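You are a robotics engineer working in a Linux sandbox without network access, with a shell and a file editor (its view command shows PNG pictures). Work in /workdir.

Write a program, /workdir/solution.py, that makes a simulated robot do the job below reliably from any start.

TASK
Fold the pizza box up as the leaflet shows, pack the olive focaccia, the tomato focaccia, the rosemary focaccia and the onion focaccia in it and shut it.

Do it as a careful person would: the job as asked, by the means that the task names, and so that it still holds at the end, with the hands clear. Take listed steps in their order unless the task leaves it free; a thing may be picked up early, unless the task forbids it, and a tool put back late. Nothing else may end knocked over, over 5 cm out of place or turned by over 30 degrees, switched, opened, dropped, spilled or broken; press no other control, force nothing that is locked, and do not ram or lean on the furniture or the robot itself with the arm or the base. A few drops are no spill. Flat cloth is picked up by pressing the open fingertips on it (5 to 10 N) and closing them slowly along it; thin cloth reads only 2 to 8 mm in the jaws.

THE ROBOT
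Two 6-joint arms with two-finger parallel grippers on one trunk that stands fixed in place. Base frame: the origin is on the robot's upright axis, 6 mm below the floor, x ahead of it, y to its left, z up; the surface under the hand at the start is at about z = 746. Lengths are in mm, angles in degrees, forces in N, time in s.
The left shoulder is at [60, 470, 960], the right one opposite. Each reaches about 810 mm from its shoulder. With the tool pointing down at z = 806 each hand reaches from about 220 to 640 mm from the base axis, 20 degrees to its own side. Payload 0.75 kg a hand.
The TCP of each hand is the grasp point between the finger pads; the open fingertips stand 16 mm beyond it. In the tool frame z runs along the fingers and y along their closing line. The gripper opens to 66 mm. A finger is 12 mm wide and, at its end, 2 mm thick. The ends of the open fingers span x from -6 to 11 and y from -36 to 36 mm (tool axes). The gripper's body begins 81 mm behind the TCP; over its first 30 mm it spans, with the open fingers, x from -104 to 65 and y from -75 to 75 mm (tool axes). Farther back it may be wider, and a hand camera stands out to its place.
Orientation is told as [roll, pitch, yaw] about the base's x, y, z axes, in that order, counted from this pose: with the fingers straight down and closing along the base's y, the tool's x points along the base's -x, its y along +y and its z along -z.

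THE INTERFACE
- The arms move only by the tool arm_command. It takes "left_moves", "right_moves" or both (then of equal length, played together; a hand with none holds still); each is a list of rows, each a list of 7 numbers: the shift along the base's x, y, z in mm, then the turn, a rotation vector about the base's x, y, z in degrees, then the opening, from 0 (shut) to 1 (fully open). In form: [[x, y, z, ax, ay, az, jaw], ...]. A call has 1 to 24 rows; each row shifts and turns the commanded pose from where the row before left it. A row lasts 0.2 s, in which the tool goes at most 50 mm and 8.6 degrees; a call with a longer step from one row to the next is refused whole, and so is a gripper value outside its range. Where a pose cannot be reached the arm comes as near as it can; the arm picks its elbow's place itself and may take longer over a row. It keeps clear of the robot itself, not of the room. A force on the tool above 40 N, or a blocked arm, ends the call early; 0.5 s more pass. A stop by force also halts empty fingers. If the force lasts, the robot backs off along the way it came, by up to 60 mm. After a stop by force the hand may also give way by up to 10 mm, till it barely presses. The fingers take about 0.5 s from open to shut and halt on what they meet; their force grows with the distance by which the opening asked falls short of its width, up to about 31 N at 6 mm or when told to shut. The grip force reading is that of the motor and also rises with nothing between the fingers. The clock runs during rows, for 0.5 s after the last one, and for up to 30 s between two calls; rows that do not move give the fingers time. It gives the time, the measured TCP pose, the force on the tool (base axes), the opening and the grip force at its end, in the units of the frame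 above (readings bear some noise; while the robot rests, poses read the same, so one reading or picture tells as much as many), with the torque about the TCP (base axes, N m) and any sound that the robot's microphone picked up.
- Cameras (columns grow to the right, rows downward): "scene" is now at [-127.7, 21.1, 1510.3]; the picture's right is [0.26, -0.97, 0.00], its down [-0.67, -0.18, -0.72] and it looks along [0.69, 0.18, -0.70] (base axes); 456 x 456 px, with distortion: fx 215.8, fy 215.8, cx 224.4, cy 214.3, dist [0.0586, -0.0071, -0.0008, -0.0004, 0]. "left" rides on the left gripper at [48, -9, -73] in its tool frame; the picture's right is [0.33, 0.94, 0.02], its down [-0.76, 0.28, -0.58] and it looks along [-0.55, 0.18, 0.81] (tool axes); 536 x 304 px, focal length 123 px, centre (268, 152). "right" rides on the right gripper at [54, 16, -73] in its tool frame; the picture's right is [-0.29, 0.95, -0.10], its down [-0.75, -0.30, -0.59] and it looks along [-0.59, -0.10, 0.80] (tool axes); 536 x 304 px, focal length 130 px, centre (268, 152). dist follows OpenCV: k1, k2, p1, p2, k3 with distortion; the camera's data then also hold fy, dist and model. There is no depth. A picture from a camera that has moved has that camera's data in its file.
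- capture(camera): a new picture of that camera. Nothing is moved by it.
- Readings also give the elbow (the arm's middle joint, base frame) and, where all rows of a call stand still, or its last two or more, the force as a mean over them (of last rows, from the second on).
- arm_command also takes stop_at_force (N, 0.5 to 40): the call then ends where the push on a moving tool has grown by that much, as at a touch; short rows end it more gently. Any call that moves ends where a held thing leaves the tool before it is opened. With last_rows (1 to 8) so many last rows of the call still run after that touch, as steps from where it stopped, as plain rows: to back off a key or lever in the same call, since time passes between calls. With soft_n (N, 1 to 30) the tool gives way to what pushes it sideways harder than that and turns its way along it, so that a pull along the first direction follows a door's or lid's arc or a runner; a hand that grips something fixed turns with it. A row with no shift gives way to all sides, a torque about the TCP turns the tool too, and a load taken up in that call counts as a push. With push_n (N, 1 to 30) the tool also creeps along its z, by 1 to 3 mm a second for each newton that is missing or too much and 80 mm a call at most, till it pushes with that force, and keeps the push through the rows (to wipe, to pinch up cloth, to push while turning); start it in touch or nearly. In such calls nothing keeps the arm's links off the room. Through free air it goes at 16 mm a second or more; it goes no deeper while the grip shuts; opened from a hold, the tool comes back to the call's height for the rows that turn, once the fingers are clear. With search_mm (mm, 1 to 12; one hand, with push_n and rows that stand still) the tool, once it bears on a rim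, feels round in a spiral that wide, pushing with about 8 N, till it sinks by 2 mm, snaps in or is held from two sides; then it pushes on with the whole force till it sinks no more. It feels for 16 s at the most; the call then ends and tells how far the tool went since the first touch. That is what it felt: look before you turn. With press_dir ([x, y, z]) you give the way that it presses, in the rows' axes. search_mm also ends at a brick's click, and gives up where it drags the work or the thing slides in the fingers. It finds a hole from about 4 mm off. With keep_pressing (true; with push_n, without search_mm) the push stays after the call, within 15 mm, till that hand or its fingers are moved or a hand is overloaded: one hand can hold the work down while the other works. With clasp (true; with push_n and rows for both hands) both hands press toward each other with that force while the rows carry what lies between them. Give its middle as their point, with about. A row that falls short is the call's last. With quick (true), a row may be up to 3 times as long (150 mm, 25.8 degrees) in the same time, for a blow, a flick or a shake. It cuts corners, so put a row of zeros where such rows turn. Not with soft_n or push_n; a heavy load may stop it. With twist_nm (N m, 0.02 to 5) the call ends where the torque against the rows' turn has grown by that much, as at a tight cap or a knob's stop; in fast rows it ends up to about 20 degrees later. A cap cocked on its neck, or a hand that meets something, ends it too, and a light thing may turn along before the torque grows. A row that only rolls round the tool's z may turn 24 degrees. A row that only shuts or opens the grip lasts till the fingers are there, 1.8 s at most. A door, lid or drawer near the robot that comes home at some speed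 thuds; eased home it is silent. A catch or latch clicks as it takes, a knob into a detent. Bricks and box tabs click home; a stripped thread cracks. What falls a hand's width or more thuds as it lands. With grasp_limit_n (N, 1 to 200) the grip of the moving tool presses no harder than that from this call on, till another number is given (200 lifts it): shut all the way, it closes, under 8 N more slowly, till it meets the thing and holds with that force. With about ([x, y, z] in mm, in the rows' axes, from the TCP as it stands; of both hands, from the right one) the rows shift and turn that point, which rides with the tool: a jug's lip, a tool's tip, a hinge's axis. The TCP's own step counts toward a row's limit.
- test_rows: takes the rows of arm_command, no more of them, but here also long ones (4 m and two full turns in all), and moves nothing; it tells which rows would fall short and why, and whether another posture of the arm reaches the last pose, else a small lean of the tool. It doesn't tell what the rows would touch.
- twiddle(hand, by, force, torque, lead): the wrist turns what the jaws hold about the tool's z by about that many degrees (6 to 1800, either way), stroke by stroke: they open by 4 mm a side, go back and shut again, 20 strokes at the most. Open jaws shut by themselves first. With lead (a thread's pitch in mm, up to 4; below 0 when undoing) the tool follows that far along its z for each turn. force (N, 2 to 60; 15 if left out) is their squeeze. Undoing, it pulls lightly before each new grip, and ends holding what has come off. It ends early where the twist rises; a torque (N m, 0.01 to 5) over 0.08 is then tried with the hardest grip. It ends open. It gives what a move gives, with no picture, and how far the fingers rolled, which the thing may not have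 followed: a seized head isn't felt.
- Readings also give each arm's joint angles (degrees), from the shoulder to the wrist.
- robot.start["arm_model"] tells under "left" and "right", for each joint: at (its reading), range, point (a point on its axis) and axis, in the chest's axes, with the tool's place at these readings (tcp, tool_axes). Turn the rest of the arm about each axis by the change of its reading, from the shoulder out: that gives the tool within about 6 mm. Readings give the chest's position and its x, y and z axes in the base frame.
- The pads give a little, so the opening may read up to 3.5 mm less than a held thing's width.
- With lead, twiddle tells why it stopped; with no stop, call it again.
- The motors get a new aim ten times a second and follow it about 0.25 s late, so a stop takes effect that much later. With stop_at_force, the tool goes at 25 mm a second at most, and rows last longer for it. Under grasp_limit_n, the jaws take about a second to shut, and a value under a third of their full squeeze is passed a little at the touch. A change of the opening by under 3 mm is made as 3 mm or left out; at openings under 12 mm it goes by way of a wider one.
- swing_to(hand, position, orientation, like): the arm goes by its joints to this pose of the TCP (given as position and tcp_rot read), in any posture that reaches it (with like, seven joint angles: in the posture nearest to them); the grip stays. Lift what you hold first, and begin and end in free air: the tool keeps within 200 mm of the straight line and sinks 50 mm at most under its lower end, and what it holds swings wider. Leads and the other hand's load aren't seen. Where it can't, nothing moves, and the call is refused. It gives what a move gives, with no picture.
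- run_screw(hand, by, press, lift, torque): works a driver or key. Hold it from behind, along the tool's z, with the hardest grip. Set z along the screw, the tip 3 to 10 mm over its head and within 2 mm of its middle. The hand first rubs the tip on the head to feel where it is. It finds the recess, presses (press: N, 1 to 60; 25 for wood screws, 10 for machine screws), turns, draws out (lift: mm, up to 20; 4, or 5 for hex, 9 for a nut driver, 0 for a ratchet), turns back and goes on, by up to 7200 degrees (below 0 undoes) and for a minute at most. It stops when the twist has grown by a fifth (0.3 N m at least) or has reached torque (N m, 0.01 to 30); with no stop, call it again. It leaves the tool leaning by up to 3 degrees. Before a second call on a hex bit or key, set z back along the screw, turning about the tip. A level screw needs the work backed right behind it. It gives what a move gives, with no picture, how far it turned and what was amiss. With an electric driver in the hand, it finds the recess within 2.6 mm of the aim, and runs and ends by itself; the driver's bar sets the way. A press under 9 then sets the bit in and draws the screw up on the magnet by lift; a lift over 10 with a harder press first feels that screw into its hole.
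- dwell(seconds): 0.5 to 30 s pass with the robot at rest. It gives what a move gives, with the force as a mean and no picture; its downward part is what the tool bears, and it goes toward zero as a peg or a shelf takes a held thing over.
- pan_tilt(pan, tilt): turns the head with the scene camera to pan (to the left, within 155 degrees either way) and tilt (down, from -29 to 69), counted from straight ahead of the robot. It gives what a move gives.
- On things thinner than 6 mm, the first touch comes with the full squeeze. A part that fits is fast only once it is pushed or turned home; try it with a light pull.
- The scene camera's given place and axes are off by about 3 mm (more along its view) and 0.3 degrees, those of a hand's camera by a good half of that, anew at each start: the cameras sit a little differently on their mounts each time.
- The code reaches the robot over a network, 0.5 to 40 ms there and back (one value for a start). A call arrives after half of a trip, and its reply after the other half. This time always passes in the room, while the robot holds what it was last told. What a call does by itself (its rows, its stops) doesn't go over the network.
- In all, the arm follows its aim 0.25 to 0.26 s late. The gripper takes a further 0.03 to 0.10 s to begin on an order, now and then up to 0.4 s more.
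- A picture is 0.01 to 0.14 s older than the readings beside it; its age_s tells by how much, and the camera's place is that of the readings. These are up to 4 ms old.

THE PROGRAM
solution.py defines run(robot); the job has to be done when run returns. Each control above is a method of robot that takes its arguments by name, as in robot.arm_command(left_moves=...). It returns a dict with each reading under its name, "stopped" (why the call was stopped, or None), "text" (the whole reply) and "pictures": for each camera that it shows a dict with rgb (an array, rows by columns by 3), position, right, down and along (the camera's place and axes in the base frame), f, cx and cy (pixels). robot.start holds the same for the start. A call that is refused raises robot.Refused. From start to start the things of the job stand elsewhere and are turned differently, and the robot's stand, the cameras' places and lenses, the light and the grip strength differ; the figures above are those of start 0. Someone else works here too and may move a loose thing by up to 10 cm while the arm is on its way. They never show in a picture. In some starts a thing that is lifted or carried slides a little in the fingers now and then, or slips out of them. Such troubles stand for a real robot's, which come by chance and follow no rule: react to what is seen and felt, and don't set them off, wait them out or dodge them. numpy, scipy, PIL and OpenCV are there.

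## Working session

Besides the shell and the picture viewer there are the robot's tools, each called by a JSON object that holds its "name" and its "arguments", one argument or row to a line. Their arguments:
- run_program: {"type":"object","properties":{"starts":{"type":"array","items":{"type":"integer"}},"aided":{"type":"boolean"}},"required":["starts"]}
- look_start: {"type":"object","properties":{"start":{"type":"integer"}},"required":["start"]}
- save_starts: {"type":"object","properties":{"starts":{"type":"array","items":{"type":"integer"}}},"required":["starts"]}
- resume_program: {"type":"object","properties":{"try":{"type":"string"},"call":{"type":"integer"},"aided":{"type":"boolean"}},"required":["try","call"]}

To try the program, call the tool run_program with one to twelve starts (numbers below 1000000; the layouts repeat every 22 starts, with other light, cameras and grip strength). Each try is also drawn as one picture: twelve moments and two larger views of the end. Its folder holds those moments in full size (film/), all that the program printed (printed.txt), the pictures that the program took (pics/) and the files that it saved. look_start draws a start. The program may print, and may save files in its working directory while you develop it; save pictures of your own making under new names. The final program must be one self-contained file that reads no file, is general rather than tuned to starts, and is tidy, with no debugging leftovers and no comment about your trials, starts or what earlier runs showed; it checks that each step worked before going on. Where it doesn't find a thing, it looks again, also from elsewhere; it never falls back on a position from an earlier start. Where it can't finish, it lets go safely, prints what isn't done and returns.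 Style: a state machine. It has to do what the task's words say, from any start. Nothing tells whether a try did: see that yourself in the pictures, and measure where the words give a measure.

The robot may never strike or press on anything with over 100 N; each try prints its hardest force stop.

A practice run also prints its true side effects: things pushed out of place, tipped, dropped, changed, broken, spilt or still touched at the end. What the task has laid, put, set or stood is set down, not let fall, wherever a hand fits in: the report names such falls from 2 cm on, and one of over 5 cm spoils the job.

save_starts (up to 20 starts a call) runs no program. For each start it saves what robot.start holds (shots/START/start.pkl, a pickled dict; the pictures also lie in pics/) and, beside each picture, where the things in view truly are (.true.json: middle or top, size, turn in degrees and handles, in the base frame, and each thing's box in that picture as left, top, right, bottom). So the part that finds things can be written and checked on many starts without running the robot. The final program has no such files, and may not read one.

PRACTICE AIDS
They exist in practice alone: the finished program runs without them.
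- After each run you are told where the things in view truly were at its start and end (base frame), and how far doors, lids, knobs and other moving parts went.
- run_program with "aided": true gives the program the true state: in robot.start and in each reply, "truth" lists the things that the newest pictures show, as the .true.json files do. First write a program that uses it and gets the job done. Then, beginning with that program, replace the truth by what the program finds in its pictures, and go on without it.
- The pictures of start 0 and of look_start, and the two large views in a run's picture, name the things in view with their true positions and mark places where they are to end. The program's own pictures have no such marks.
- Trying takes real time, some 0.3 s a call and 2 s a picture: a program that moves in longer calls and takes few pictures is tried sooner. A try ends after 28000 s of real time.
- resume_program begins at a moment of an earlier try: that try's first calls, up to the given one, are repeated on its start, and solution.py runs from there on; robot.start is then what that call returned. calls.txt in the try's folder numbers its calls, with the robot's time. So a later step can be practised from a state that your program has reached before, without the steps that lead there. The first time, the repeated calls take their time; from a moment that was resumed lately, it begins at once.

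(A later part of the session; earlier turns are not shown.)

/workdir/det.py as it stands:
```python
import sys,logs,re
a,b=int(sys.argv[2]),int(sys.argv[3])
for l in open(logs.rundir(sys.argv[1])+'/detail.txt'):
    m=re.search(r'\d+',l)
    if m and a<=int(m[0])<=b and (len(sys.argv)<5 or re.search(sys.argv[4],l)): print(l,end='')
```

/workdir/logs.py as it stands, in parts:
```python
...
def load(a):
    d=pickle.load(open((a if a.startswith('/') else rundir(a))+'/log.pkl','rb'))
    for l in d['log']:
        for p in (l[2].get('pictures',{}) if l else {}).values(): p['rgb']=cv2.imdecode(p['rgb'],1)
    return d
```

{"name": "run_program", "arguments": {
  "starts": [32,35,40,41,45,71],
  "aided": true
}}

```text
start 32: the program ran to its end; ended at 1570 s after 808 calls; force stops 0; side effects: none; picture: runs/090_start32/film.png
truly, at the start (base frame, mm): pizza box middle [379.0, 25.0, 741.0], turned 7.0 degrees; olive focaccia middle [634.0, -271.0, 763.0], turned -174.0 degrees; pizza box inside top [379.0, 27.0, 742.0], turned 7.0 degrees; tomato focaccia middle [567.0, -156.0, 763.0], turned 77.0 degrees; rosemary focaccia middle [542.0, -240.0, 763.0], turned -26.0 degrees; onion focaccia middle [657.0, -198.0, 763.0], turned -34.0 degrees; pizza box back wall middle [367.0, 130.0, 741.0], turned to -0.0 degrees (shut 90.0, open 0.0); pizza box left back ear middle [242.0, 115.0, 741.0], turned to 0.0 degrees (shut 90.0, open 0.0); pizza box left side middle [254.0, 11.0, 741.0], turned to 0.0 degrees (shut 90.0, open 0.0); pizza box lid middle [355.0, 230.0, 741.0], turned to 0.0 degrees (shut 90.0, open 0.0); pizza box right back ear middle [491.0, 144.0, 741.0], turned to 0.0 degrees (shut 90.0, open 0.0); pizza box left lid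 wing middle [240.0, 220.0, 741.0], turned to 0.0 degrees (shut 90.0, open 0.0); pizza box right side middle [504.0, 40.0, 741.0], turned to 0.0 degrees (shut 90.0, open 0.0); pizza box front wall middle [391.0, -80.0, 741.0], turned to -0.0 degrees (shut 90.0, open 0.0); pizza box right lid wing middle [470.0, 246.0, 741.0], turned to 0.0 degrees (shut 90.0, open 0.0); pizza box left front ear middle [267.0, -96.0, 741.0], turned to -0.0 degrees (shut 90.0, open 0.0)
truly, at the end (base frame, mm): pizza box middle [385.0, 6.0, 741.0], turned -3.0 degrees; pizza box wall top middle [381.0, -73.0, 789.0], turned to 89.2 degrees (shut 90.0, open 0.0); pizza box front wall middle [381.0, -76.0, 765.0], turned to 89.4 degrees (shut 90.0, open 0.0); pizza box lid flap middle [381.0, -64.0, 767.0], turned to 86.5 degrees (shut 90.0, open 0.0); pizza box inner wall middle [381.0, -69.0, 765.0], turned to 89.9 degrees (shut 90.0, open 0.0); pizza box lid middle [385.0, 13.0, 788.0], turned to 93.2 degrees (shut 90.0, open 0.0); pizza box left lid wing middle [292.0, 15.0, 770.0], turned to 101.2 degrees (shut 90.0, open 0.0); pizza box left side middle [283.0, 11.0, 765.0], turned to 89.5 degrees (shut 90.0, open 0.0); pizza box back wall middle [389.0, 88.0, 765.0], turned to 87.5 degrees (shut 90.0, open 0.0); pizza box right side middle [486.0, 1.0, 765.0], turned to 89.5 degrees (shut 90.0, open 0.0); serving board middle [605.0, -211.0, 746.0], turned 84.0 degrees; leaflet middle [727.0, 154.0, 872.0], turned -86.0 degrees
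truly, parts that move: pizza box back wall turns from 90 (shut) to 0 (open) degrees: -0 at the start, -1.4 to 90.7 on the way, 87.5 at the end; pizza box left back ear turns from 90 (shut) to 0 (open) degrees: 0 at the start, -26.6 to 165.2 on the way, 89.4 at the end; pizza box left side turns from 90 (shut) to 0 (open) degrees: 0 at the start, 0 to 147.5 on the way, 89.5 at the end; pizza box lid turns from 90 (shut) to 0 (open) degrees: 0 at the start, -3 to 93.2 on the way, 93.2 at the end; pizza box right back ear turns from 90 (shut) to 0 (open) degrees: 0 at the start, -12.4 to 161.1 on the way, 89.4 at the end; pizza box left lid wing turns from 90 (shut) to 0 (open) degrees: 0 at the start, 0 to 172 on the way, 101.2 at the end; pizza box right side turns from 90 (shut) to 0 (open) degrees: 0 at the start, 0 to 141.9 on the way, 89.5 at the end; pizza box front wall turns from 90 (shut) to 0 (open) degrees: -0 at the start, -0 to 90.6 on the way, 89.4 at the end
#46 CAL off[1 3 1] L[-0 -0 1 -0 0 1] R[1 0 -0 -0 -1 1] 0.48
#172 TROUBLE the finger slipped off the near side [423 93]y-5
#215 TROUBLE the finger slipped off the near side [428 92]y-6
#548 TROUBLE the far wing did not fold flat [387 8]y-1 back=40 fw=76 lid=-0
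#609 TROUBLE the near wing did not fold flat [385 8]y-2 tilt1 back=40 lid=0 nw=78
The box is folded, holds the four focaccias and is shut.
['#808 DID 14 shut_lid [385 6]y-3 back=88 flap=86 lid=93']

start 35: the program ran to its end; ended at 1622 s after 827 calls; force stops 1, the hardest at 56 N; side effects: none; picture: runs/090_start35/film.png
truly, at the start (base frame, mm): pizza box middle [382.0, 184.0, 746.0], turned 5.0 degrees; olive focaccia middle [551.0, -109.0, 768.0], turned 175.0 degrees; pizza box inside top [381.0, 185.0, 748.0], turned 5.0 degrees; tomato focaccia middle [562.0, -199.0, 768.0], turned 174.0 degrees; rosemary focaccia middle [473.0, -211.0, 768.0], turned -137.0 degrees; onion focaccia middle [444.0, -122.0, 768.0], turned 15.0 degrees; pizza box front wall middle [391.0, 78.0, 746.0], turned to -0.0 degrees (shut 90.0, open 0.0); pizza box left front ear middle [266.0, 66.0, 746.0], turned to -0.0 degrees (shut 90.0, open 0.0); pizza box wall top middle [393.0, 51.0, 746.0], turned to -0.0 degrees (shut 90.0, open 0.0); pizza box left side middle [256.0, 173.0, 746.0], turned to 0.0 degrees (shut 90.0, open 0.0); pizza box inner wall middle [395.0, 24.0, 746.0], turned to 0.0 degrees (shut 90.0, open 0.0); pizza box back wall middle [373.0, 289.0, 746.0], turned to -0.0 degrees (shut 90.0, open 0.0); pizza box right front ear middle [516.0, 87.0, 746.0], turned to -0.0 degrees (shut 90.0, open 0.0); pizza box left back ear middle [248.0, 278.0, 746.0], turned to 0.0 degrees (shut 90.0, open 0.0); pizza box right side middle [507.0, 195.0, 746.0], turned to 0.0 degrees (shut 90.0, open 0.0); serving board middle [523.0, -156.0, 751.0], turned -76.0 degrees
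truly, at the end (base frame, mm): pizza box middle [383.0, 31.0, 746.0], turned -2.0 degrees; pizza box wall top middle [380.0, -48.0, 794.0], turned to 91.9 degrees (shut 90.0, open 0.0); pizza box front wall middle [380.0, -51.0, 770.0], turned to 89.4 degrees (shut 90.0, open 0.0); pizza box lid flap middle [380.0, -39.0, 773.0], turned to 86.7 degrees (shut 90.0, open 0.0); pizza box inner wall middle [380.0, -44.0, 770.0], turned to 87.2 degrees (shut 90.0, open 0.0); pizza box left lid wing middle [290.0, 39.0, 775.0], turned to 100.1 degrees (shut 90.0, open 0.0); pizza box lid middle [384.0, 38.0, 794.0], turned to 93.0 degrees (shut 90.0, open 0.0); pizza box left side middle [282.0, 35.0, 770.0], turned to 89.6 degrees (shut 90.0, open 0.0); pizza box back wall middle [387.0, 113.0, 770.0], turned to 87.5 degrees (shut 90.0, open 0.0); pizza box right side middle [484.0, 26.0, 770.0], turned to 91.5 degrees (shut 90.0, open 0.0); serving board middle [523.0, -155.0, 751.0], turned -76.0 degrees; leaflet middle [665.0, 210.0, 877.0], turned -89.0 degrees
truly, parts that move: pizza box front wall turns from 90 (shut) to 0 (open) degrees: -0 at the start, -0 to 91.3 on the way, 89.4 at the end; pizza box left front ear turns from 90 (shut) to 0 (open) degrees: -0 at the start, -24.6 to 154 on the way, 89.6 at the end; pizza box wall top turns from 90 (shut) to 0 (open) degrees: -0 at the start, -0 to 122.1 on the way, 91.9 at the end; pizza box left side turns from 90 (shut) to 0 (open) degrees: 0 at the start, 0 to 147 on the way, 89.6 at the end; pizza box inner wall turns from 90 (shut) to 0 (open) degrees: 0 at the start, 0 to 107.6 on the way, 87.2 at the end; pizza box back wall turns from 90 (shut) to 0 (open) degrees: -0 at the start, -1.4 to 90.7 on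 the way, 87.5 at the end; pizza box right front ear turns from 90 (shut) to 0 (open) degrees: -0 at the start, -13.2 to 150.8 on the way, 89.6 at the end; pizza box left back ear turns from 90 (shut) to 0 (open) degrees: 0 at the start, -24.9 to 169.4 on the way, 89.9 at the end
#50 CAL off[1 1 1] L[-0 0 -0 -0 -1 -2] R[-1 -0 -0 3 0 1] 0.50
#176 TROUBLE the finger slipped off the near side [432 145]y6
#349 TROUBLE stopped in row 13 (left hand): the force on the tool passed its limit at 56 N (the reading [395 137]y2 ns=86
The box is folded, holds the four focaccias and is shut.
['#827 DID 14 shut_lid [383 31]y-3 back=88 flap=87 lid=93 nbe=90']

start 40: the program ran to its end; ended at 1360 s after 670 calls; force stops 0; side effects: none; picture: runs/090_start40/film.png
truly, at the start (base frame, mm): pizza box middle [354.0, 173.0, 740.0], turned -6.0 degrees; olive focaccia middle [420.0, -233.0, 761.0], turned 148.0 degrees; pizza box inside top [354.0, 174.0, 741.0], turned -6.0 degrees; tomato focaccia middle [311.0, -181.0, 761.0], turned 60.0 degrees; rosemary focaccia middle [356.0, -283.0, 761.0], turned 36.0 degrees; onion focaccia middle [382.0, -140.0, 761.0], turned 86.0 degrees; serving board middle [370.0, -204.0, 744.0], turned 125.0 degrees; pizza box right side middle [479.0, 159.0, 740.0], turned to 0.0 degrees (shut 90.0, open 0.0); pizza box front wall middle [343.0, 68.0, 740.0], turned to -0.0 degrees (shut 90.0, open 0.0); pizza box wall top middle [339.0, 40.0, 740.0], turned to -0.0 degrees (shut 90.0, open 0.0); pizza box back wall middle [366.0, 278.0, 740.0], turned to -0.0 degrees (shut 90.0, open 0.0); pizza box right front ear middle [467.0, 52.0, 740.0], turned to -0.0 degrees (shut 90.0, open 0.0); pizza box inner wall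 middle [337.0, 14.0, 740.0], turned to -0.0 degrees (shut 90.0, open 0.0); pizza box right back ear middle [491.0, 263.0, 740.0], turned to 0.0 degrees (shut 90.0, open 0.0); pizza box left side middle [229.0, 187.0, 740.0], turned to 0.0 degrees (shut 90.0, open 0.0); pizza box left front ear middle [218.0, 80.0, 740.0], turned to -0.0 degrees (shut 90.0, open 0.0)
truly, at the end (base frame, mm): pizza box wall top middle [390.0, -47.0, 788.0], turned to 89.0 degrees (shut 90.0, open 0.0); pizza box lid flap middle [393.0, -39.0, 769.0], turned to 87.2 degrees (shut 90.0, open 0.0); pizza box front wall middle [389.0, -50.0, 764.0], turned to 89.4 degrees (shut 90.0, open 0.0); pizza box inner wall middle [391.0, -44.0, 764.0], turned to 90.1 degrees (shut 90.0, open 0.0); pizza box left lid wing middle [323.0, 58.0, 770.0], turned to 101.1 degrees (shut 90.0, open 0.0); pizza box lid middle [414.0, 35.0, 788.0], turned to 92.3 degrees (shut 90.0, open 0.0); pizza box left side middle [315.0, 56.0, 764.0], turned to 91.4 degrees (shut 90.0, open 0.0); serving board middle [370.0, -204.0, 744.0], turned 125.0 degrees; pizza box back wall middle [435.0, 108.0, 764.0], turned to 87.4 degrees (shut 90.0, open 0.0); pizza box right side middle [510.0, 0.0, 764.0], turned to 89.5 degrees (shut 90.0, open 0.0); leaflet middle [690.0, 105.0, 871.0], turned -95.0 degrees
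truly, parts that move: pizza box right side turns from 90 (shut) to 0 (open) degrees: 0 at the start, 0 to 142.9 on the way, 89.5 at the end; pizza box front wall turns from 90 (shut) to 0 (open) degrees: -0 at the start, -0 to 91.2 on the way, 89.4 at the end; pizza box wall top turns from 90 (shut) to 0 (open) degrees: -0 at the start, -0 to 121.2 on the way, 89 at the end; pizza box back wall turns from 90 (shut) to 0 (open) degrees: -0 at the start, -1.6 to 90.7 on the way, 87.4 at the end; pizza box right front ear turns from 90 (shut) to 0 (open) degrees: -0 at the start, -14.1 to 145.7 on the way, 89.6 at the end; pizza box inner wall turns from 90 (shut) to 0 (open) degrees: -0 at the start, -0 to 108.6 on the way, 90.1 at the end; pizza box right back ear turns from 90 (shut) to 0 (open) degrees: 0 at the start, -14.3 to 161.2 on the way, 89.4 at the end; pizza box left side turns from 90 (shut) to 0 (open) degrees: 0 at the start, 0 to 148.6 on the way, 91.4 at the end
#47 CAL off[0 -2 1] L[1 -0 0 -1 -1 0] R[-1 -0 -0 1 2 1] 0.46
The box is folded, holds the four focaccias and is shut.
['#670 DID 14 shut_lid [412 28]y-16 back=87 fbe=89 flap=87 lid=92']

start 41: the program ran to its end; ended at 1288 s after 645 calls; force stops 0; side effects: none; picture: runs/090_start41/film.png
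truly, at the start (base frame, mm): pizza box middle [335.0, 177.0, 749.0], turned -4.0 degrees; olive focaccia middle [460.0, -281.0, 771.0], turned 31.0 degrees; pizza box inside top [335.0, 179.0, 751.0], turned -4.0 degrees; tomato focaccia middle [435.0, -188.0, 771.0], turned 46.0 degrees; rosemary focaccia middle [351.0, -283.0, 771.0], turned -12.0 degrees; onion focaccia middle [352.0, -193.0, 771.0], turned 7.0 degrees; serving board middle [400.0, -246.0, 754.0], turned -172.0 degrees; pizza box front wall middle [327.0, 72.0, 749.0], turned to -0.0 degrees (shut 90.0, open 0.0); pizza box wall top middle [325.0, 45.0, 749.0], turned to -0.0 degrees (shut 90.0, open 0.0); pizza box inner wall middle [323.0, 18.0, 749.0], turned to -0.0 degrees (shut 90.0, open 0.0); pizza box right front ear middle [452.0, 61.0, 749.0], turned to -0.0 degrees (shut 90.0, open 0.0); pizza box left front ear middle [202.0, 80.0, 749.0], turned to -0.0 degrees (shut 90.0, open 0.0); pizza box right side middle [460.0, 168.0, 749.0], turned to 0.0 degrees (shut 90.0, open 0.0); pizza box left side middle [209.0, 187.0, 749.0], turned to 0.0 degrees (shut 90.0, open 0.0); pizza box back wall middle [343.0, 283.0, 749.0], turned to -0.0 degrees (shut 90.0, open 0.0); pizza box right back ear middle [468.0, 273.0, 749.0], turned to 0.0 degrees (shut 90.0, open 0.0)
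truly, at the end (base frame, mm): pizza box inside top [371.0, 2.0, 751.0], turned 1.0 degrees; pizza box wall top middle [373.0, -78.0, 797.0], turned to 90.5 degrees (shut 90.0, open 0.0); pizza box front wall middle [373.0, -81.0, 773.0], turned to 89.4 degrees (shut 90.0, open 0.0); pizza box inner wall middle [373.0, -74.0, 773.0], turned to 88.7 degrees (shut 90.0, open 0.0); pizza box lid middle [371.0, 6.0, 794.0], turned to 92.5 degrees (shut 90.0, open 0.0); pizza box left lid wing middle [277.0, 1.0, 775.0], turned to 100.0 degrees (shut 90.0, open 0.0); pizza box left side middle [270.0, -2.0, 773.0], turned to 91.5 degrees (shut 90.0, open 0.0); serving board middle [398.0, -243.0, 754.0], turned -171.0 degrees; pizza box back wall middle [369.0, 82.0, 773.0], turned to 90.0 degrees (shut 90.0, open 0.0); pizza box right side middle [472.0, 3.0, 773.0], turned to 89.5 degrees (shut 90.0, open 0.0); leaflet middle [672.0, 105.0, 880.0], turned -76.0 degrees
truly, parts that move: pizza box front wall turns from 90 (shut) to 0 (open) degrees: -0 at the start, -0 to 91.6 on the way, 89.4 at the end; pizza box wall top turns from 90 (shut) to 0 (open) degrees: -0 at the start, -0 to 122.3 on the way, 90.5 at the end; pizza box inner wall turns from 90 (shut) to 0 (open) degrees: -0 at the start, -0 to 109.4 on the way, 88.7 at the end; pizza box right front ear turns from 90 (shut) to 0 (open) degrees: -0 at the start, -8.6 to 150.4 on the way, 89.6 at the end; pizza box left front ear turns from 90 (shut) to 0 (open) degrees: -0 at the start, -28.5 to 156.7 on the way, 89.6 at the end; pizza box right side turns from 90 (shut) to 0 (open) degrees: 0 at the start, 0 to 140.2 on the way, 89.5 at the end; pizza box left side turns from 90 (shut) to 0 (open) degrees: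 0 at the start, 0 to 148.6 on the way, 91.5 at the end; pizza box back wall turns from 90 (shut) to 0 (open) degrees: -0 at the start, -1.7 to 90.7 on the way, 90 at the end
#48 CAL off[8 0 2] L[2 1 -1 -5 -3 2] R[-0 -0 -0 1 -0 -3] 0.53
The box is folded, holds the four focaccias and is shut.
['#645 DID 14 shut_lid [371 1]y1 back=90 flap=88 lid=92']

start 45: the program ran to its end; ended at 1595 s after 786 calls; force stops 0; side effects: none; picture: runs/090_start45/film.png
truly, at the start (base frame, mm): pizza box middle [329.0, 178.0, 740.0], turned -3.0 degrees; olive focaccia middle [541.0, -69.0, 762.0], turned 117.0 degrees; pizza box inside top [329.0, 180.0, 742.0], turned -3.0 degrees; tomato focaccia middle [457.0, -201.0, 762.0], turned 95.0 degrees; rosemary focaccia middle [576.0, -173.0, 762.0], turned 74.0 degrees; onion focaccia middle [447.0, -108.0, 762.0], turned -21.0 degrees; serving board middle [504.0, -144.0, 745.0], turned -65.0 degrees; pizza box front wall middle [323.0, 73.0, 740.0], turned to -0.0 degrees (shut 90.0, open 0.0); pizza box wall top middle [321.0, 45.0, 740.0], turned to -0.0 degrees (shut 90.0, open 0.0); pizza box inner wall middle [320.0, 19.0, 740.0], turned to -0.0 degrees (shut 90.0, open 0.0); pizza box right side middle [454.0, 171.0, 740.0], turned to 0.0 degrees (shut 90.0, open 0.0); pizza box left side middle [203.0, 185.0, 740.0], turned to 0.0 degrees (shut 90.0, open 0.0); pizza box right front ear middle [448.0, 64.0, 740.0], turned to -0.0 degrees (shut 90.0, open 0.0); pizza box back wall middle [334.0, 284.0, 740.0], turned to -0.0 degrees (shut 90.0, open 0.0); pizza box right back ear middle [460.0, 276.0, 740.0], turned to 0.0 degrees (shut 90.0, open 0.0); pizza box left back ear middle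 [209.0, 290.0, 740.0], turned to 0.0 degrees (shut 90.0, open 0.0)
truly, at the end (base frame, mm): pizza box middle [388.0, 73.0, 740.0], turned -2.0 degrees; pizza box wall top middle [385.0, -6.0, 788.0], turned to 89.5 degrees (shut 90.0, open 0.0); pizza box front wall middle [385.0, -9.0, 764.0], turned to 89.4 degrees (shut 90.0, open 0.0); pizza box inner wall middle [385.0, -2.0, 765.0], turned to 89.7 degrees (shut 90.0, open 0.0); pizza box lid flap middle [386.0, 3.0, 766.0], turned to 86.2 degrees (shut 90.0, open 0.0); pizza box left lid wing middle [295.0, 81.0, 769.0], turned to 100.7 degrees (shut 90.0, open 0.0); pizza box lid middle [389.0, 80.0, 787.0], turned to 93.5 degrees (shut 90.0, open 0.0); pizza box left side middle [287.0, 77.0, 764.0], turned to 89.6 degrees (shut 90.0, open 0.0); pizza box back wall middle [392.0, 156.0, 764.0], turned to 87.5 degrees (shut 90.0, open 0.0); pizza box right side middle [490.0, 69.0, 764.0], turned to 89.6 degrees (shut 90.0, open 0.0); serving board middle [504.0, -144.0, 745.0], turned -65.0 degrees; leaflet middle [657.0, 289.0, 871.0], turned -85.0 degrees
truly, parts that move: pizza box front wall turns from 90 (shut) to 0 (open) degrees: -0 at the start, -0.1 to 90.5 on the way, 89.4 at the end; pizza box wall top turns from 90 (shut) to 0 (open) degrees: -0 at the start, -0 to 117.7 on the way, 89.5 at the end; pizza box inner wall turns from 90 (shut) to 0 (open) degrees: -0 at the start, -0 to 107.8 on the way, 89.7 at the end; pizza box right side turns from 90 (shut) to 0 (open) degrees: 0 at the start, 0 to 141.4 on the way, 89.6 at the end; pizza box left side turns from 90 (shut) to 0 (open) degrees: 0 at the start, 0 to 147.2 on the way, 89.6 at the end; pizza box right front ear turns from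 90 (shut) to 0 (open) degrees: -0 at the start, -11 to 151.8 on the way, 89.6 at the end; pizza box back wall turns from 90 (shut) to 0 (open) degrees: -0 at the start, -1.4 to 90.7 on the way, 87.5 at the end; pizza box right back ear turns from 90 (shut) to 0 (open) degrees: 0 at the start, -11.2 to 158.1 on the way, 89.6 at the end
#47 CAL off[-1 2 0] L[0 0 0 -2 -0 -1] R[1 0 -0 -1 -1 -0] 0.51
The box is folded, holds the four focaccias and is shut.
['#786 DID 14 shut_lid [388 73]y-2 back=88 flap=86 lid=94']

start 71: the program ran to its end; ended at 1545 s after 769 calls; force stops 1, the hardest at 57 N; side effects: none; picture: runs/090_start71/film.png
truly, at the start (base frame, mm): pizza box middle [437.0, 228.0, 746.0], turned 15.0 degrees; olive focaccia middle [385.0, -192.0, 766.0], turned -72.0 degrees; pizza box inside top [437.0, 229.0, 747.0], turned 15.0 degrees; tomato focaccia middle [499.0, -148.0, 766.0], turned 164.0 degrees; rosemary focaccia middle [416.0, -117.0, 766.0], turned 152.0 degrees; onion focaccia middle [472.0, -242.0, 766.0], turned 10.0 degrees; pizza box left front ear middle [344.0, 91.0, 746.0], turned to -0.0 degrees (shut 90.0, open 0.0); pizza box left side middle [316.0, 195.0, 746.0], turned to 0.0 degrees (shut 90.0, open 0.0); pizza box front wall middle [465.0, 126.0, 746.0], turned to -0.0 degrees (shut 90.0, open 0.0); serving board middle [444.0, -172.0, 750.0], turned -125.0 degrees; pizza box wall top middle [472.0, 99.0, 746.0], turned to -0.0 degrees (shut 90.0, open 0.0); pizza box inner wall middle [479.0, 73.0, 746.0], turned to -0.0 degrees (shut 90.0, open 0.0); pizza box left back ear middle [288.0, 296.0, 746.0], turned to 0.0 degrees (shut 90.0, open 0.0); pizza box back wall middle [409.0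, 330.0, 746.0], turned to -0.0 degrees (shut 90.0, open 0.0); pizza box right front ear middle [587.0, 157.0, 746.0], turned to -0.0 degrees (shut 90.0, open 0.0); pizza box right side middle [558.0, 261.0, 746.0], turned to 0.0 degrees (shut 90.0, open 0.0)
truly, at the end (base frame, mm): pizza box middle [386.0, 128.0, 746.0], turned -2.0 degrees; pizza box wall top middle [384.0, 49.0, 794.0], turned to 87.2 degrees (shut 90.0, open 0.0); pizza box front wall middle [383.0, 46.0, 770.0], turned to 89.4 degrees (shut 90.0, open 0.0); pizza box lid flap middle [384.0, 58.0, 772.0], turned to 86.5 degrees (shut 90.0, open 0.0); pizza box inner wall middle [384.0, 53.0, 770.0], turned to 91.9 degrees (shut 90.0, open 0.0); pizza box left lid wing middle [292.0, 135.0, 774.0], turned to 97.7 degrees (shut 90.0, open 0.0); pizza box lid middle [386.0, 135.0, 793.0], turned to 93.2 degrees (shut 90.0, open 0.0); pizza box left side middle [284.0, 131.0, 770.0], turned to 89.6 degrees (shut 90.0, open 0.0); pizza box back wall middle [389.0, 210.0, 770.0], turned to 87.5 degrees (shut 90.0, open 0.0); pizza box right side middle [488.0, 125.0, 770.0], turned to 89.6 degrees (shut 90.0, open 0.0); serving board middle [444.0, -172.0, 750.0], turned -125.0 degrees
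truly, parts that move: pizza box left front ear turns from 90 (shut) to 0 (open) degrees: -0 at the start, -23.6 to 147.1 on the way, 89.6 at the end; pizza box left side turns from 90 (shut) to 0 (open) degrees: 0 at the start, 0 to 146.6 on the way, 89.6 at the end; pizza box front wall turns from 90 (shut) to 0 (open) degrees: -0 at the start, -0 to 91.4 on the way, 89.4 at the end; pizza box wall top turns from 90 (shut) to 0 (open) degrees: -0 at the start, -0 to 116.1 on the way, 87.2 at the end; pizza box inner wall turns from 90 (shut) to 0 (open) degrees: -0 at the start, -0 to 107.8 on the way, 91.9 at the end; pizza box left back ear turns from 90 (shut) to 0 (open) degrees: 0 at the start, -23.9 to 168.9 on the way, 90.6 at the end; pizza box back wall turns from 90 (shut) to 0 (open) degrees: -0 at the start, -1.5 to 90.7 on the way, 87.5 at the end; pizza box right front ear turns from 90 (shut) to 0 (open) degrees: -0 at the start, -15.8 to 149.1 on the way, 89.6 at the end
#47 CAL off[-0 3 1] L[-0 -0 0 -1 0 -3] R[0 -0 -0 0 -1 -2] 0.48
#76 TROUBLE the right hand fell short of its goal [329 196]y1
#79 TROUBLE stopped in row 2 (left hand): the force on the tool passed its limit at 57 N (the readings [328 196]y1
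#540 TROUBLE the far wing did not fold flat [341 75]y-9 back=40 fw=78 lid=-1
The box is folded, holds the four focaccias and is shut.
['#769 DID 14 shut_lid [386 128]y-2 back=88 fbe=90 flap=86 lid=93']
```

```bash
cd /workdir && python3 det.py 090_35 318 366 | cut -c1-130; python3 lg.py 090_35 346 351 | cut -c1-260; echo; python3 det.py 090_71 56 92 | cut -c1-170; python3 lg.py 090_71 70 82 | cut -c1-260
```

```text
#321 look m0.67 e[-1 -0]-0.1 ns=71/78
#321 DID 3 fold_front_ear [389 138]y1 ffe=87
#325 glance m0.71 e[1 -1]-0.2
#329 landed r[1 -95 5] off[1 4 6] F[-3 -4 7] w0 dz=3.1 [391 141]y1
#330 held r[2 -95 4] off[1 1 1] F[1 0 19] w0 [391 142]y1
#335 grip l[-103 54 23] off[1 -1 -1] F[1 -0 1] w2 [390 142]y1 ns=81
!! 336 stopped in row 6 (left hand) the held thing left the tool; the commanded pose is now the measured one
#339 [-1 3 3] l[-104 29 77] off[0 -5 -0] F[-1 2 1] w0 [390 143]y1 ns=83
#340 [-1 3 2] l[-107 -13 119] off[-3 -5 1] F[-1 3 1] w0 [390 143]y1
#341 [-1 4 2] l[-108 -67 137] off[-4 -5 -0] F[-2 5 -0] w0 [390 143]y1
#342 top r[2 -94 5] off[1 1 1] F[1 1 19] w0 [390 143]y1
!! 347 stopped in row 13 (left hand) the force on the tool passed its limit at 56 N (the readings are from after the stop); the co
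#349 TROUBLE stopped in row 13 (left hand): the force on the tool passed its limit at 56 N (the reading [395 137]y2 ns=86
#355 glance m0.61 e[3 -0]-0.1
#364 look m0.64 e[0 -1]-0.1
346 arm lF[0 -3 -0] R5 [-1 -156 138]r[19 -28 56]F[2 3 -0]w0 [390 144 746] nfe=89 ns=83 ffe=86 nbe=-9 fs=77
347 arm L13 [-99 45 48]r[-7 17 93]F[-0 -1 2]w0 rF[1 2 0] [395 137 746] ns=92
348 swi L0 [-99 45 49]r[-7 16 93]F[-1 -0 1]w0 rF[1 1 0] [395 137 746]
349 swi lF[1 -1 0] R0 [-6 -149 138]r[19 -28 56]F[0 -0 0]w0 [395 137 746] ns=86
350 arm L1 [-98 44 47]r[-8 17 93]F[0 -0 1]w0 R1 [-7 -150 137]r[19 -28 56]F[2 3 -1]w0 [395 137 746]
351 arm L1 [-98 44 47]r[-7 17 93]F[-0 0 0]w16 rF[3 3 -1] [395 137 746] ns=79

#58 glance m0.65 e[1 1]-0.4
#61 landed r[-48 -158 5] off[2 2 7] F[-5 -3 6] w0 dz=3.6 [437 229]y15
#67 landed l[2 190 -0] off[2 0 4] F[-4 1 14] w0 dz=-1.5 [438 231]y16
#72 glance m0.51 e[0 -0]-0.3
!! 73 right hand out of reach, approached as far as the arm can row 6 (row 6: the arm would meet the robot's body; short by 4.0 mm and 0.0 degrees)
!! 75 right hand out of reach, approached as far as the arm can row 1 (row 1: the arm would meet the robot's body; short by 4.0 mm and 0.0 degrees)
#76 TROUBLE the right hand fell short of its goal [329 196]y1
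!! 77 stopped in row 2 (left hand) the force on the tool passed its limit at 57 N (the readings are from after the stop); the commanded pose is now the measured one
#79 TROUBLE stopped in row 2 (left hand): the force on the tool passed its limit at 57 N (the readings [328 196]y1
#87 glance m0.51 e[0 -0]-0.2
70 cap lF[4 3 7] rF[5 1 6] [353 201 746]
71 cap lF[4 3 7] rF[5 1 6] [353 201 746]
72 cap lF[4 3 7] rF[5 1 6] [353 201 746]
73 arm L7 [-8 186 1]r[-1 -2 -5]F[5 4 9]w0 R7 [-89 -160 4]r[24 -28 45]F[5 0 5]w0 [333 196 746]
74 swi lF[4 3 10] R0 [-89 -160 4]r[24 -28 46]F[1 1 2]w0 [332 196 746]
75 arm L9 [-8 185 1]r[-1 -2 -5]F[-1 0 -0]w0 R9 [-90 -160 4]r[24 -28 45]F[3 1 3]w0 [329 196 746]
76 swi lF[-1 1 -1] R0 [-90 -159 4]r[24 -27 45]F[0 2 2]w0 [329 196 746]
77 arm L3 [-6 184 1]r[-1 -2 -5]F[-0 -1 1]w0 R3 [-89 -160 15]r[24 -27 44]F[-0 0 1]w0 [329 195 746]
78 swi L0 [-7 184 1]r[-1 -2 -5]F[0 0 1]w0 rF[-0 -1 1] [328 196 746]
79 swi lF[1 -0 -0] R0 [-90 -160 14]r[24 -26 44]F[0 -1 -0]w0 [328 196 746]
80 arm L1 [-6 184 1]r[-1 -1 -4]F[0 -1 2]w0 R1 [-91 -160 13]r[24 -26 44]F[-0 -2 1]w0 [328 196 746]
81 arm L1 [-7 181 1]r[-1 -1 -4]F[0 -1 -0]w16 rF[0 -1 1] [328 199 746]
82 arm L14 [-6 181 104]r[-2 -2 -4]F[-0 -1 -2]w16 rF[-2 -3 1] [328 199 746]
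```

```bash
cd /workdir && for r in 32 35 40 41 45 71; do echo -n "$r: "; python3 det.py 090_$r 0 999 ' piece ' | cut -d' ' -f3 | tr '\n' ' '; python3 det.py 090_$r 0 999 'reached' | cut -d' ' -f3 | tr '\n' ' '; echo; done; python3 det.py 090_32 160 216 'edge|pry|reached|look' | cut -c1-110;  python3 det.py 090_35 160 176 'edge|pry|reached' | cut -c1-110
```

```text
32: ol to ro on 50 17 21 
35: ol to ro on 51 20 52 
40: ol to ro on on 51 62 
41: ol to ro on 50 69 
45: ol to ro on 52 56 
71: ol to ro on 52 50 
#168 edge 0.9 l[-113 -44 2] off[0 1 1] F[-20 4 5] w66 crease=[-98 -44 -3] [422 92]y-3
#169 pry 8 -0,-2 l[-113 -42 6] off[-0 1 -4] F[-16 -4 -2] w66 [423 92]y-4 ns=4
#170 pry 20 -1,-3 l[-110 -39 15] off[-1 4 -6] F[-19 1 -2] w66 [425 92]y-5 ns=15
#171 pry 35 -43,35 l[-49 -11 34] off[53 33 2] F[1 1 -2] w66 [423 93]y-5 ns=7
#172 reached 17 r[43 -94 1] off[-1 1 1] F[-1 -2 25] w0 [423 93]y-5
#189 look m0.69 e[0 -1]0.7 ns=0/7
#211 edge 0.2 l[-113 -43 2] off[0 2 0] F[-17 1 2] w66 crease=[-97 -43 -3] [425 90]y-4
#212 pry 8 -2,4 l[-110 -42 12] off[2 1 2] F[-14 -3 -1] w66 [426 90]y-5 ns=20
#213 pry 20 -2,1 l[-107 -40 18] off[3 3 1] F[-18 3 1] w66 [427 91]y-5 ns=28
#214 pry 35 -22,21 l[-74 -28 35] off[31 15 6] F[-5 -0 -1] w66 [428 92]y-6 ns=79
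#215 reached 21 r[46 -92 1] off[0 2 1] F[-0 0 26] w0 [428 92]y-6 ns=37
#172 edge 0.9 l[-112 -45 4] off[0 0 1] F[-19 5 4] w66 crease=[-96 -45 -2] [430 144]y6
#173 pry 8 -0,-1 l[-111 -44 8] off[-0 1 -3] F[-17 1 -3] w66 [430 144]y6 ns=6
#174 pry 20 -1,0 l[-108 -43 19] off[0 2 -2] F[-19 1 -1] w66 [432 145]y6 ns=19
#175 pry 35 -40,30 l[-54 -23 33] off[48 22 1] F[-0 -0 -2] w66 [432 145]y6 ns=4
#176 reached 20 r[26 -100 6] off[1 1 1] F[-0 -1 24] w0 [432 145]y6
```

```bash
cd /workdir && python3 - <<'E'
import pickle,glob,re,collections
for f in sorted(glob.glob('runs/0[7-9]*/log.pkl')):
    G=pickle.load(open(f,'rb'));L=G['log'];o=[]
    for n,l in enumerate(L):
        if not l or l[0]!='arm_command' or not L[n-1]: continue
        step=max([k['step'] for k in G.get('looks',[]) if k['n'][0]<n and 'step' in k] or [-1]);N=max(len(v) for k,v in l[1].items() if 'moves' in k)
        s=l[2]['stopped'] or ''
        if 'left the tool' in s:
            h=re.search(r'\((\w+) hand',s)[1];r=int(re.search(r'row (\d+)',s)[1]);j=l[1].get(h+'_moves',[[-1]]*30)[r-1][-1]
            o.append(f"s{step}{h[0]} j{j:.2f} w{L[n-1][3][h+'_grip_width']:.0f}>{l[2][h+'_grip_width']:.0f}")
        for k,v in l[2].items():
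            if 'out of reach' in k: o.append(f"[{N} rows dt{l[2]['t']-L[n-1][2].get('t',0):.1f} {str(v)[:60]}]")
    if o: print(f[5:-8].replace('_start','_'),'; '.join(o))
E
python3 det.py 090_32 520 640 'squeeze|flat|twisted' | cut -c1-120
```

```text
071_20 s-1l j0.23 w66>17; s-1l j0.23 w17>15
073_20 s6r j0.00 w37>8
075_20 s-1r j0.51 w40>34; s-1r j0.41 w34>26; s-1r j0.30 w26>18; s-1r j0.30 w18>18
078_20 s-1r j0.42 w28>26
079_20 s-1r j0.51 w40>34; s-1r j0.51 w34>34
080_0 [10 rows dt1.9 row 7 (row 7: the arm would meet the robot's body; short by ]
080_1 [24 rows dt10.2 row 14 (row 14: the arm would meet the robot's body; short b]
080_2 [20 rows dt4.1 row 18 (row 18: the arm would meet the robot's body; short b]
080_4 [24 rows dt52.9 row 21 (row 21: the arm would meet the robot's body; short b]
081_0 [4 rows dt0.9 row 1 (row 1: the arm can't take that pose from this posture]; [6 rows dt0.8 row 1 (row 1: the arm can't take that pose from this posture]; [10 rows dt0.8 row 1 (row 1: the arm can't take that pose from this posture]; [8 rows dt0.7 row 1 (row 1: the arm can't take that pose from this posture]; [5 rows dt1.2 row 1 (row 1: the arm can't take that pose from this posture]; [2 rows dt0.7 row 1 (row 1: the arm can't take that pose from this posture]; [2 rows dt1.2 row 1 (row 1: the arm can't take that pose from this posture]; [2 rows dt1.3 row 1 (row 1: the arm can't take that pose from this posture]; [5 rows dt1.2 row 1 (row 1: the arm can't take that pose from this posture]
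081_2 s5r j0.51 w38>34
081_4 s6r j0.51 w39>32; s6r j0.41 w35>28
082_22 [4 rows dt1.0 row 1 (row 1: the arm can't take that pose from this posture]; [5 rows dt0.8 row 1 (row 1: the arm can't take that pose from this posture]; [10 rows dt0.9 row 1 (row 1: the arm can't take that pose from this posture]; [8 rows dt0.7 row 1 (row 1: the arm can't take that pose from this posture]; [5 rows dt0.8 row 1 (row 1: the arm can't take that pose from this posture]; [2 rows dt0.8 row 1 (row 1: the arm can't take that pose from this posture]; [2 rows dt0.8 row 1 (row 1: the arm can't take that pose from this posture]; [2 rows dt0.8 row 1 (row 1: the arm can't take that pose from this posture]; [9 rows dt1.0 row 1 (row 1: the arm can't take that pose from this posture]; [4 rows dt1.0 row 1 (row 1: the arm can't take that pose from this posture]; [6 rows dt0.8 row 1 (row 1: the arm can't take that pose from this posture]; [10 rows dt0.8 row 1 (row 1: the arm can't take that pose from this posture]; [8 rows dt0.8 row 1 (row 1: the arm can't take that pose from this posture]; [5 rows dt1.0 row 1 (row 1: the arm can't take that pose from this posture]; [2 rows dt0.8 row 1 (row 1: the arm can't take that pose from this posture]; [2 rows dt0.9 row 1 (row 1: the arm can't take that pose from this posture]; s6r j0.41 w37>24; [17 rows dt2.0 row 7 (row 7: joint 2 at its end (1 is at the shoulder); sho]; s10l j0.28 w35>18
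082_23 s11l j0.55 w66>37
082_25 [5 rows dt0.7 row 1 (row 1: the arm would meet the robot's body; short by ]; [11 rows dt0.9 row 1 (row 1: the arm would meet the robot's body; short by ]
082_27 [24 rows dt5.2 row 23 (row 23: the arm would meet the robot's body; short b]; [2 rows dt0.7 row 1 (row 1: the arm would meet the robot's body; short by ]; [14 rows dt0.8 row 1 (row 1: the arm would meet the robot's body; short by ]
083_44 [10 rows dt2.3 row 8 (row 8: the arm can't take that pose from this posture]; s6r j0.41 w34>26; s10l j0.28 w52>18
083_47 s11l j0.55 w66>36; s11l j0.28 w36>17
083_49 [9 rows dt170.8 row 3 (row 3: the arm would meet the robot's body; short by ]; [2 rows dt0.8 row 1 (row 1: the arm would meet the robot's body; short by ]; s6r j0.41 w33>26; s10l j0.55 w66>36
083_51 s6r j0.41 w32>28; s10l j0.55 w66>35; s10l j0.28 w35>17
083_59 [10 rows dt1.9 row 7 (row 7: the arm can't take that pose from this posture]; [8 rows dt0.8 row 1 (row 1: the arm can't take that pose from this posture]; s6r j0.41 w27>27; s11l j0.55 w66>36; s11l j0.28 w36>20
084_28 [11 rows dt184.2 row 9 (row 9: the arm would meet the robot's body; short by ]; [2 rows dt0.7 row 1 (row 1: the arm would meet the robot's body; short by ]; s6r j0.41 w32>21; s10l j0.28 w35>18
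084_31 s6r j0.41 w34>26
084_36 s6r j0.51 w40>34; s6r j0.41 w34>28; s10l j0.55 w66>35; s12r j0.00 w41>13; s13r j0.00 w46>41
084_43 [11 rows dt172.0 row 6 (row 6: the arm would meet the robot's body; short by ]; s10l j0.28 w35>19; s12r j0.00 w37>10
085_30 s6r j0.41 w34>26; s10l j0.28 w34>12
085_33 s10l j0.55 w66>35
085_34 [8 rows dt1.6 row 5 (row 5: the arm can't take that pose from this posture]; [5 rows dt1.0 row 1 (row 1: the arm can't take that pose from this posture]; [2 rows dt1.1 row 1 (row 1: the arm can't take that pose from this posture]; [2 rows dt0.9 row 1 (row 1: the arm can't take that pose from this posture]
085_66 [4 rows dt1.6 row 2 (row 2: the arm can't take that pose from this posture]; [10 rows dt2.6 row 8 (row 8: the arm can't take that pose from this posture]; [8 rows dt0.9 row 1 (row 1: the arm can't take that pose from this posture]; [5 rows dt0.8 row 1 (row 1: the arm can't take that pose from this posture]; s6r j0.58 w40>38; s6r j0.41 w35>28; s6r j0.42 w29>29; s10l j0.28 w35>18
090_32 s6r j0.41 w34>28; s11l j0.28 w37>18
090_35 s4l j0.00 w2>0; s6r j0.41 w32>28; s11l j0.55 w66>37
090_40 s6r j0.51 w38>32; s6r j0.41 w33>29; s10l j0.55 w66>35; s10l j0.28 w35>17
090_41 s6r j0.41 w32>27; s11l j0.55 w66>35
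090_45 s6r j0.41 w34>27; s10l j0.55 w66>35; s10l j0.28 w35>17
090_71 [7 rows dt172.2 row 6 (row 6: the arm would meet the robot's body; short by ]; [9 rows dt0.7 row 1 (row 1: the arm would meet the robot's body; short by ]; s6r j0.51 w38>32; s6r j0.41 w33>27
#534 twisted l[84 191 115] off[1 1 -3] F[5 0 -1] w2 [389 6]y-1 back=42 fw=122 flap=-12 lid=-2
#543 squeeze l[52 199 114] off[5 2 5] F[5 -1 -0] w56 [383 8]y2 back=38 fw=93 flap=-1 lid=3
#544 squeeze l[51 201 109] off[4 0 6] F[-4 4 6] w48 [384 8]y1 back=34 fw=107 lid=6
#545 squeeze l[52 206 102] off[1 0 4] F[-5 2 4] w31 [387 8]y-0 back=32 fw=130 front=90
#546 flat l[52 206 102] off[1 0 3] F[-4 4 5] w31 [387 8]y-0
#548 TROUBLE the far wing did not fold flat [387 8]y-1 back=40 fw=76 lid=-0
#576 squeeze l[52 199 113] off[5 1 5] F[4 -1 1] w54 [378 6]y2 back=36 fw=101 inner=94 lid=3 top=86
#577 squeeze l[50 202 109] off[3 0 5] F[-5 4 5] w45 [379 7]y2 back=32 fw=116 lid=6
#578 squeeze l[52 206 100] off[1 -0 2] F[-3 3 3] w18 [384 6]y-1 back=35 fw=158 lid=2
#579 flat l[53 205 99] off[2 -1 1] F[-4 2 2] w8 [385 5]y-1 back=37 fw=172
#596 twisted l[-83 190 115] off[-0 -0 -2] F[-3 2 1] w2 [385 5]y-0 flap=-14 lid=-2 nw=120
#604 squeeze l[-47 193 112] off[0 -4 3] F[-2 -5 1] w52 [392 4]y-6 back=34 flap=3 lid=7 nw=98
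#605 squeeze l[-46 199 106] off[1 -2 2] F[0 -2 3] w44 [391 5]y-5 tilt1 back=29 flap=1 lid=10 nw=112
#606 squeeze l[-48 205 101] off[3 -0 3] F[3 -2 -0] w30 [388 8]y-3 tilt1 back=32 lid=5 nw=134
#607 flat l[-49 206 101] off[2 0 2] F[2 -2 -0] w30 [388 8]y-3 tilt1
#609 TROUBLE the near wing did not fold flat [385 8]y-2 tilt1 back=40 lid=0 nw=78
#636 squeeze l[-49 196 108] off[-2 -1 -1] F[-6 1 2] w37 [387 8]y-4 back=38 lid=2 nw=138
#640 squeeze l[-48 201 102] off[-1 0 -1] F[-0 -1 -2] w18 [387 8]y-3 lid=1 nw=162
```

```bash
cd /workdir && python3 - <<'E'
import pickle,glob,re,numpy as np
for r in('085_start34','085_start66','083_start59','083_start44'):
    G=pickle.load(open(f'runs/{r}/log.pkl','rb'));L=G['log']
    for n,l in enumerate(L):
        for k,v in l[2].items():
            if 'out of reach' in k:
                h=k.split()[0];print(r[:4]+r[9:],n+1,'s',max(k['step'] for k in G['looks'] if k['n'][0]<n),h,re.sub(r'\(.*posture','',str(v)),np.delete(np.rint(l[2][h+'_joint angles']),2).astype(int),np.array(l[1][h+'_moves']).sum(0)[:6].round())
E
```

```text
085_34 351 s 6 right row 5 ; short by 6.0 mm and 3.0 degrees) [ 56  37  98  84   6 -20] [ -3.  14.  -5. -25.   0.  -0.]
085_34 353 s 6 right row 1 ; short by 8.0 mm and 7.0 degrees) [56 37 98 69  5 -6] [ -3.   7. -23. -26.  -1.  -1.]
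085_34 355 s 6 right row 1 ; short by 8.0 mm and 7.0 degrees) [57 37 97 58  5  5] [ -3.   6. -17. -17.  -1.  -1.]
085_34 357 s 6 right row 1 ; short by 8.0 mm and 7.0 degrees) [57 37 97 48  5 15] [ -3.   6. -17. -17.  -1.  -1.]
085_66 540 s 6 right row 2 ; short by 4.0 mm and 2.0 degrees) [63 39 94 45  7 24] [ -2.  -0. -25. -16.   0.   0.]
085_66 543 s 6 right row 8 ; short by 6.0 mm and 2.0 degrees) [62 39 94 66  6  3] [  7. -15.  19.  38.   3.   0.]
085_66 545 s 6 right row 1 ; short by 6.0 mm and 7.0 degrees) [62 39 95 76  6 -7] [-17.  12.  -5.  -9.  -0.   2.]
085_66 547 s 6 right row 1 ; short by 13.0 mm and 7.0 degrees) [62 39 94 61  7  8] [-19.  11. -22. -26.  -2.   1.]
083_59 448 s 6 right row 7 ; short by 2.0 mm and 3.0 degrees) [ 60  35 100  52   7  31] [  6. -15.  18.  38. -11.   0.]
083_59 450 s 6 right row 1 ; short by 3.0 mm and 7.0 degrees) [ 60  35 101  65   7  17] [-6.  7. -8. -8.  3.  0.]
083_44 360 s 6 right row 8 ; short by 3.0 mm and 2.0 degrees) [ 62  40  95 106   8 -36] [15. -9. 27. 41.  1. -1.]
```

```bash
cd /workdir && python3 - <<'E'
import pickle,glob,re,numpy as np,collections
W=collections.defaultdict(list)
for d in sorted(glob.glob('runs/08[2-5]*')+glob.glob('runs/09*')):
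    L=pickle.load(open(d+'/log.pkl','rb'))['log']
    for l in open(d+'/detail.txt'):
        m=re.match(r'#(\d+) (side grip|grip|pinch|held) ',l)
        if m:
            h={'l':'left','r':'right'}[re.search(r' ([lr])\[',l)[1]];W[m[2]].append(L[int(m[1])-1][3][h+'_grip_width'])
for k,v in W.items(): print(k,len(v),np.sort(v)[:5],np.median(v),np.sort(v)[-3:])
E
for r in 090_35 090_40 090_45 090_71; do python3 det.py $r 0 999 'squeeze|flat ' | sed -E 's/ (flap|lid|back|top|inner|front|tilt)=?[-0-9]+//g; s/\[[0-9]{3} [-0-9]+\]y[-0-9]+//; s/squeeze //' | cut -d' ' -f2- | tr '\n' '|' | cut -c1-900; echo; done
```

```text
held 153 [0. 0. 0. 0. 0.] 0.0 [0. 0. 0.]
side grip 135 [1.7 1.8 1.8 1.8 1.8] 2.0 [2.6 2.6 2.8]
grip 22 [1.9 2.  2.  2.1 2.1] 2.2 [2.3 2.4 2.5]
pinch 63 [1.7 1.8 1.8 1.8 1.8] 1.9 [2.1 2.1 2.1]
l[51 205 107] off[4 1 6] F[4 -2 1] w54  fw=98|l[50 209 101] off[3 1 5] F[-3 3 6] w45  fw=113|l[50 211 92] off[-1 -0 2] F[-1 1 -0] w7  fw=172|flat l[50 211 92] off[-1 -0 2] F[-2 0 -0] w7 |l[-48 203 103] off[-1 -0 1] F[-4 2 2] w36  nw=130|l[-48 208 96] off[-1 1 -1] F[-0 -1 -1] w11  nw=172|l[-51 211 93] off[-0 -0 1] F[1 -3 0] w7 |flat l[-51 211 93] off[-0 -0 1] F[1 -2 -0] w7 |

l[51 197 114] off[4 -1 6] F[4 -2 -0] w54  fw=97|l[49 202 109] off[2 -0 6] F[-4 5 6] w45  fw=111|l[50 206 98] off[-1 -0 0] F[-4 2 0] w9  fw=171|flat l[50 206 98] off[-1 -0 0] F[-4 2 1] w8 |l[-48 198 108] off[-1 -1 1] F[-2 -1 -2] w35  nw=137|l[-50 203 101] off[-3 -0 -1] F[-2 -1 -3] w17  nw=162|l[-53 207 98] off[-2 -0 2] F[2 -2 -0] w7  nw=172|flat l[-53 207 98] off[-2 -0 1] F[2 -2 0] w7 |

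l[51 198 113] off[4 -1 7] F[3 -1 -0] w53  fw=97|l[52 204 106] off[6 1 4] F[-4 3 6] w44  fw=113|l[52 208 97] off[1 1 1] F[-2 1 -0] w8  fw=172|flat l[52 208 97] off[1 1 1] F[-2 1 0] w7 |l[-48 195 109] off[-1 -2 1] F[-0 -2 -3] w35  nw=132|l[-48 200 104] off[-2 -2 0] F[-2 -2 -4] w17  nw=157|l[-54 203 100] off[-3 -2 1] F[1 -2 0] w6  nw=172|flat l[-54 203 100] off[-3 -2 1] F[1 -2 -0] w6 |

l[51 198 113] off[4 1 5] F[3 -0 -0] w56  fw=93|l[49 203 107] off[3 2 3] F[-3 4 4] w46  fw=110|l[52 206 100] off[1 1 2] F[-6 2 3] w31  fw=132|flat l[52 207 100] off[1 1 1] F[-5 2 2] w29  fw=135|TROUBLE the far wing did not fold flat  fw=78|l[50 198 113] off[3 -0 5] F[1 -1 -1] w52  fw=107|l[48 203 105] off[2 1 2] F[-4 2 2] w40  fw=127|l[51 204 99] off[-0 -3 1] F[-4 -0 0] w8  fw=172|flat l[51 204 99] off[0 -3 1] F[-4 -0 0] w8 |l[-46 196 109] off[1 -2 1] F[-2 -2 3] w52  nw=97|l[-45 201 104] off[1 -1 1] F[1 -2 4] w44  nw=110|l[-50 209 97] off[1 2 -0] F[2 -1 0] w9  nw=170|flat l[-50 209 97] off[1 2 -0] F[3 -1 -0] w7  nw=172|
```

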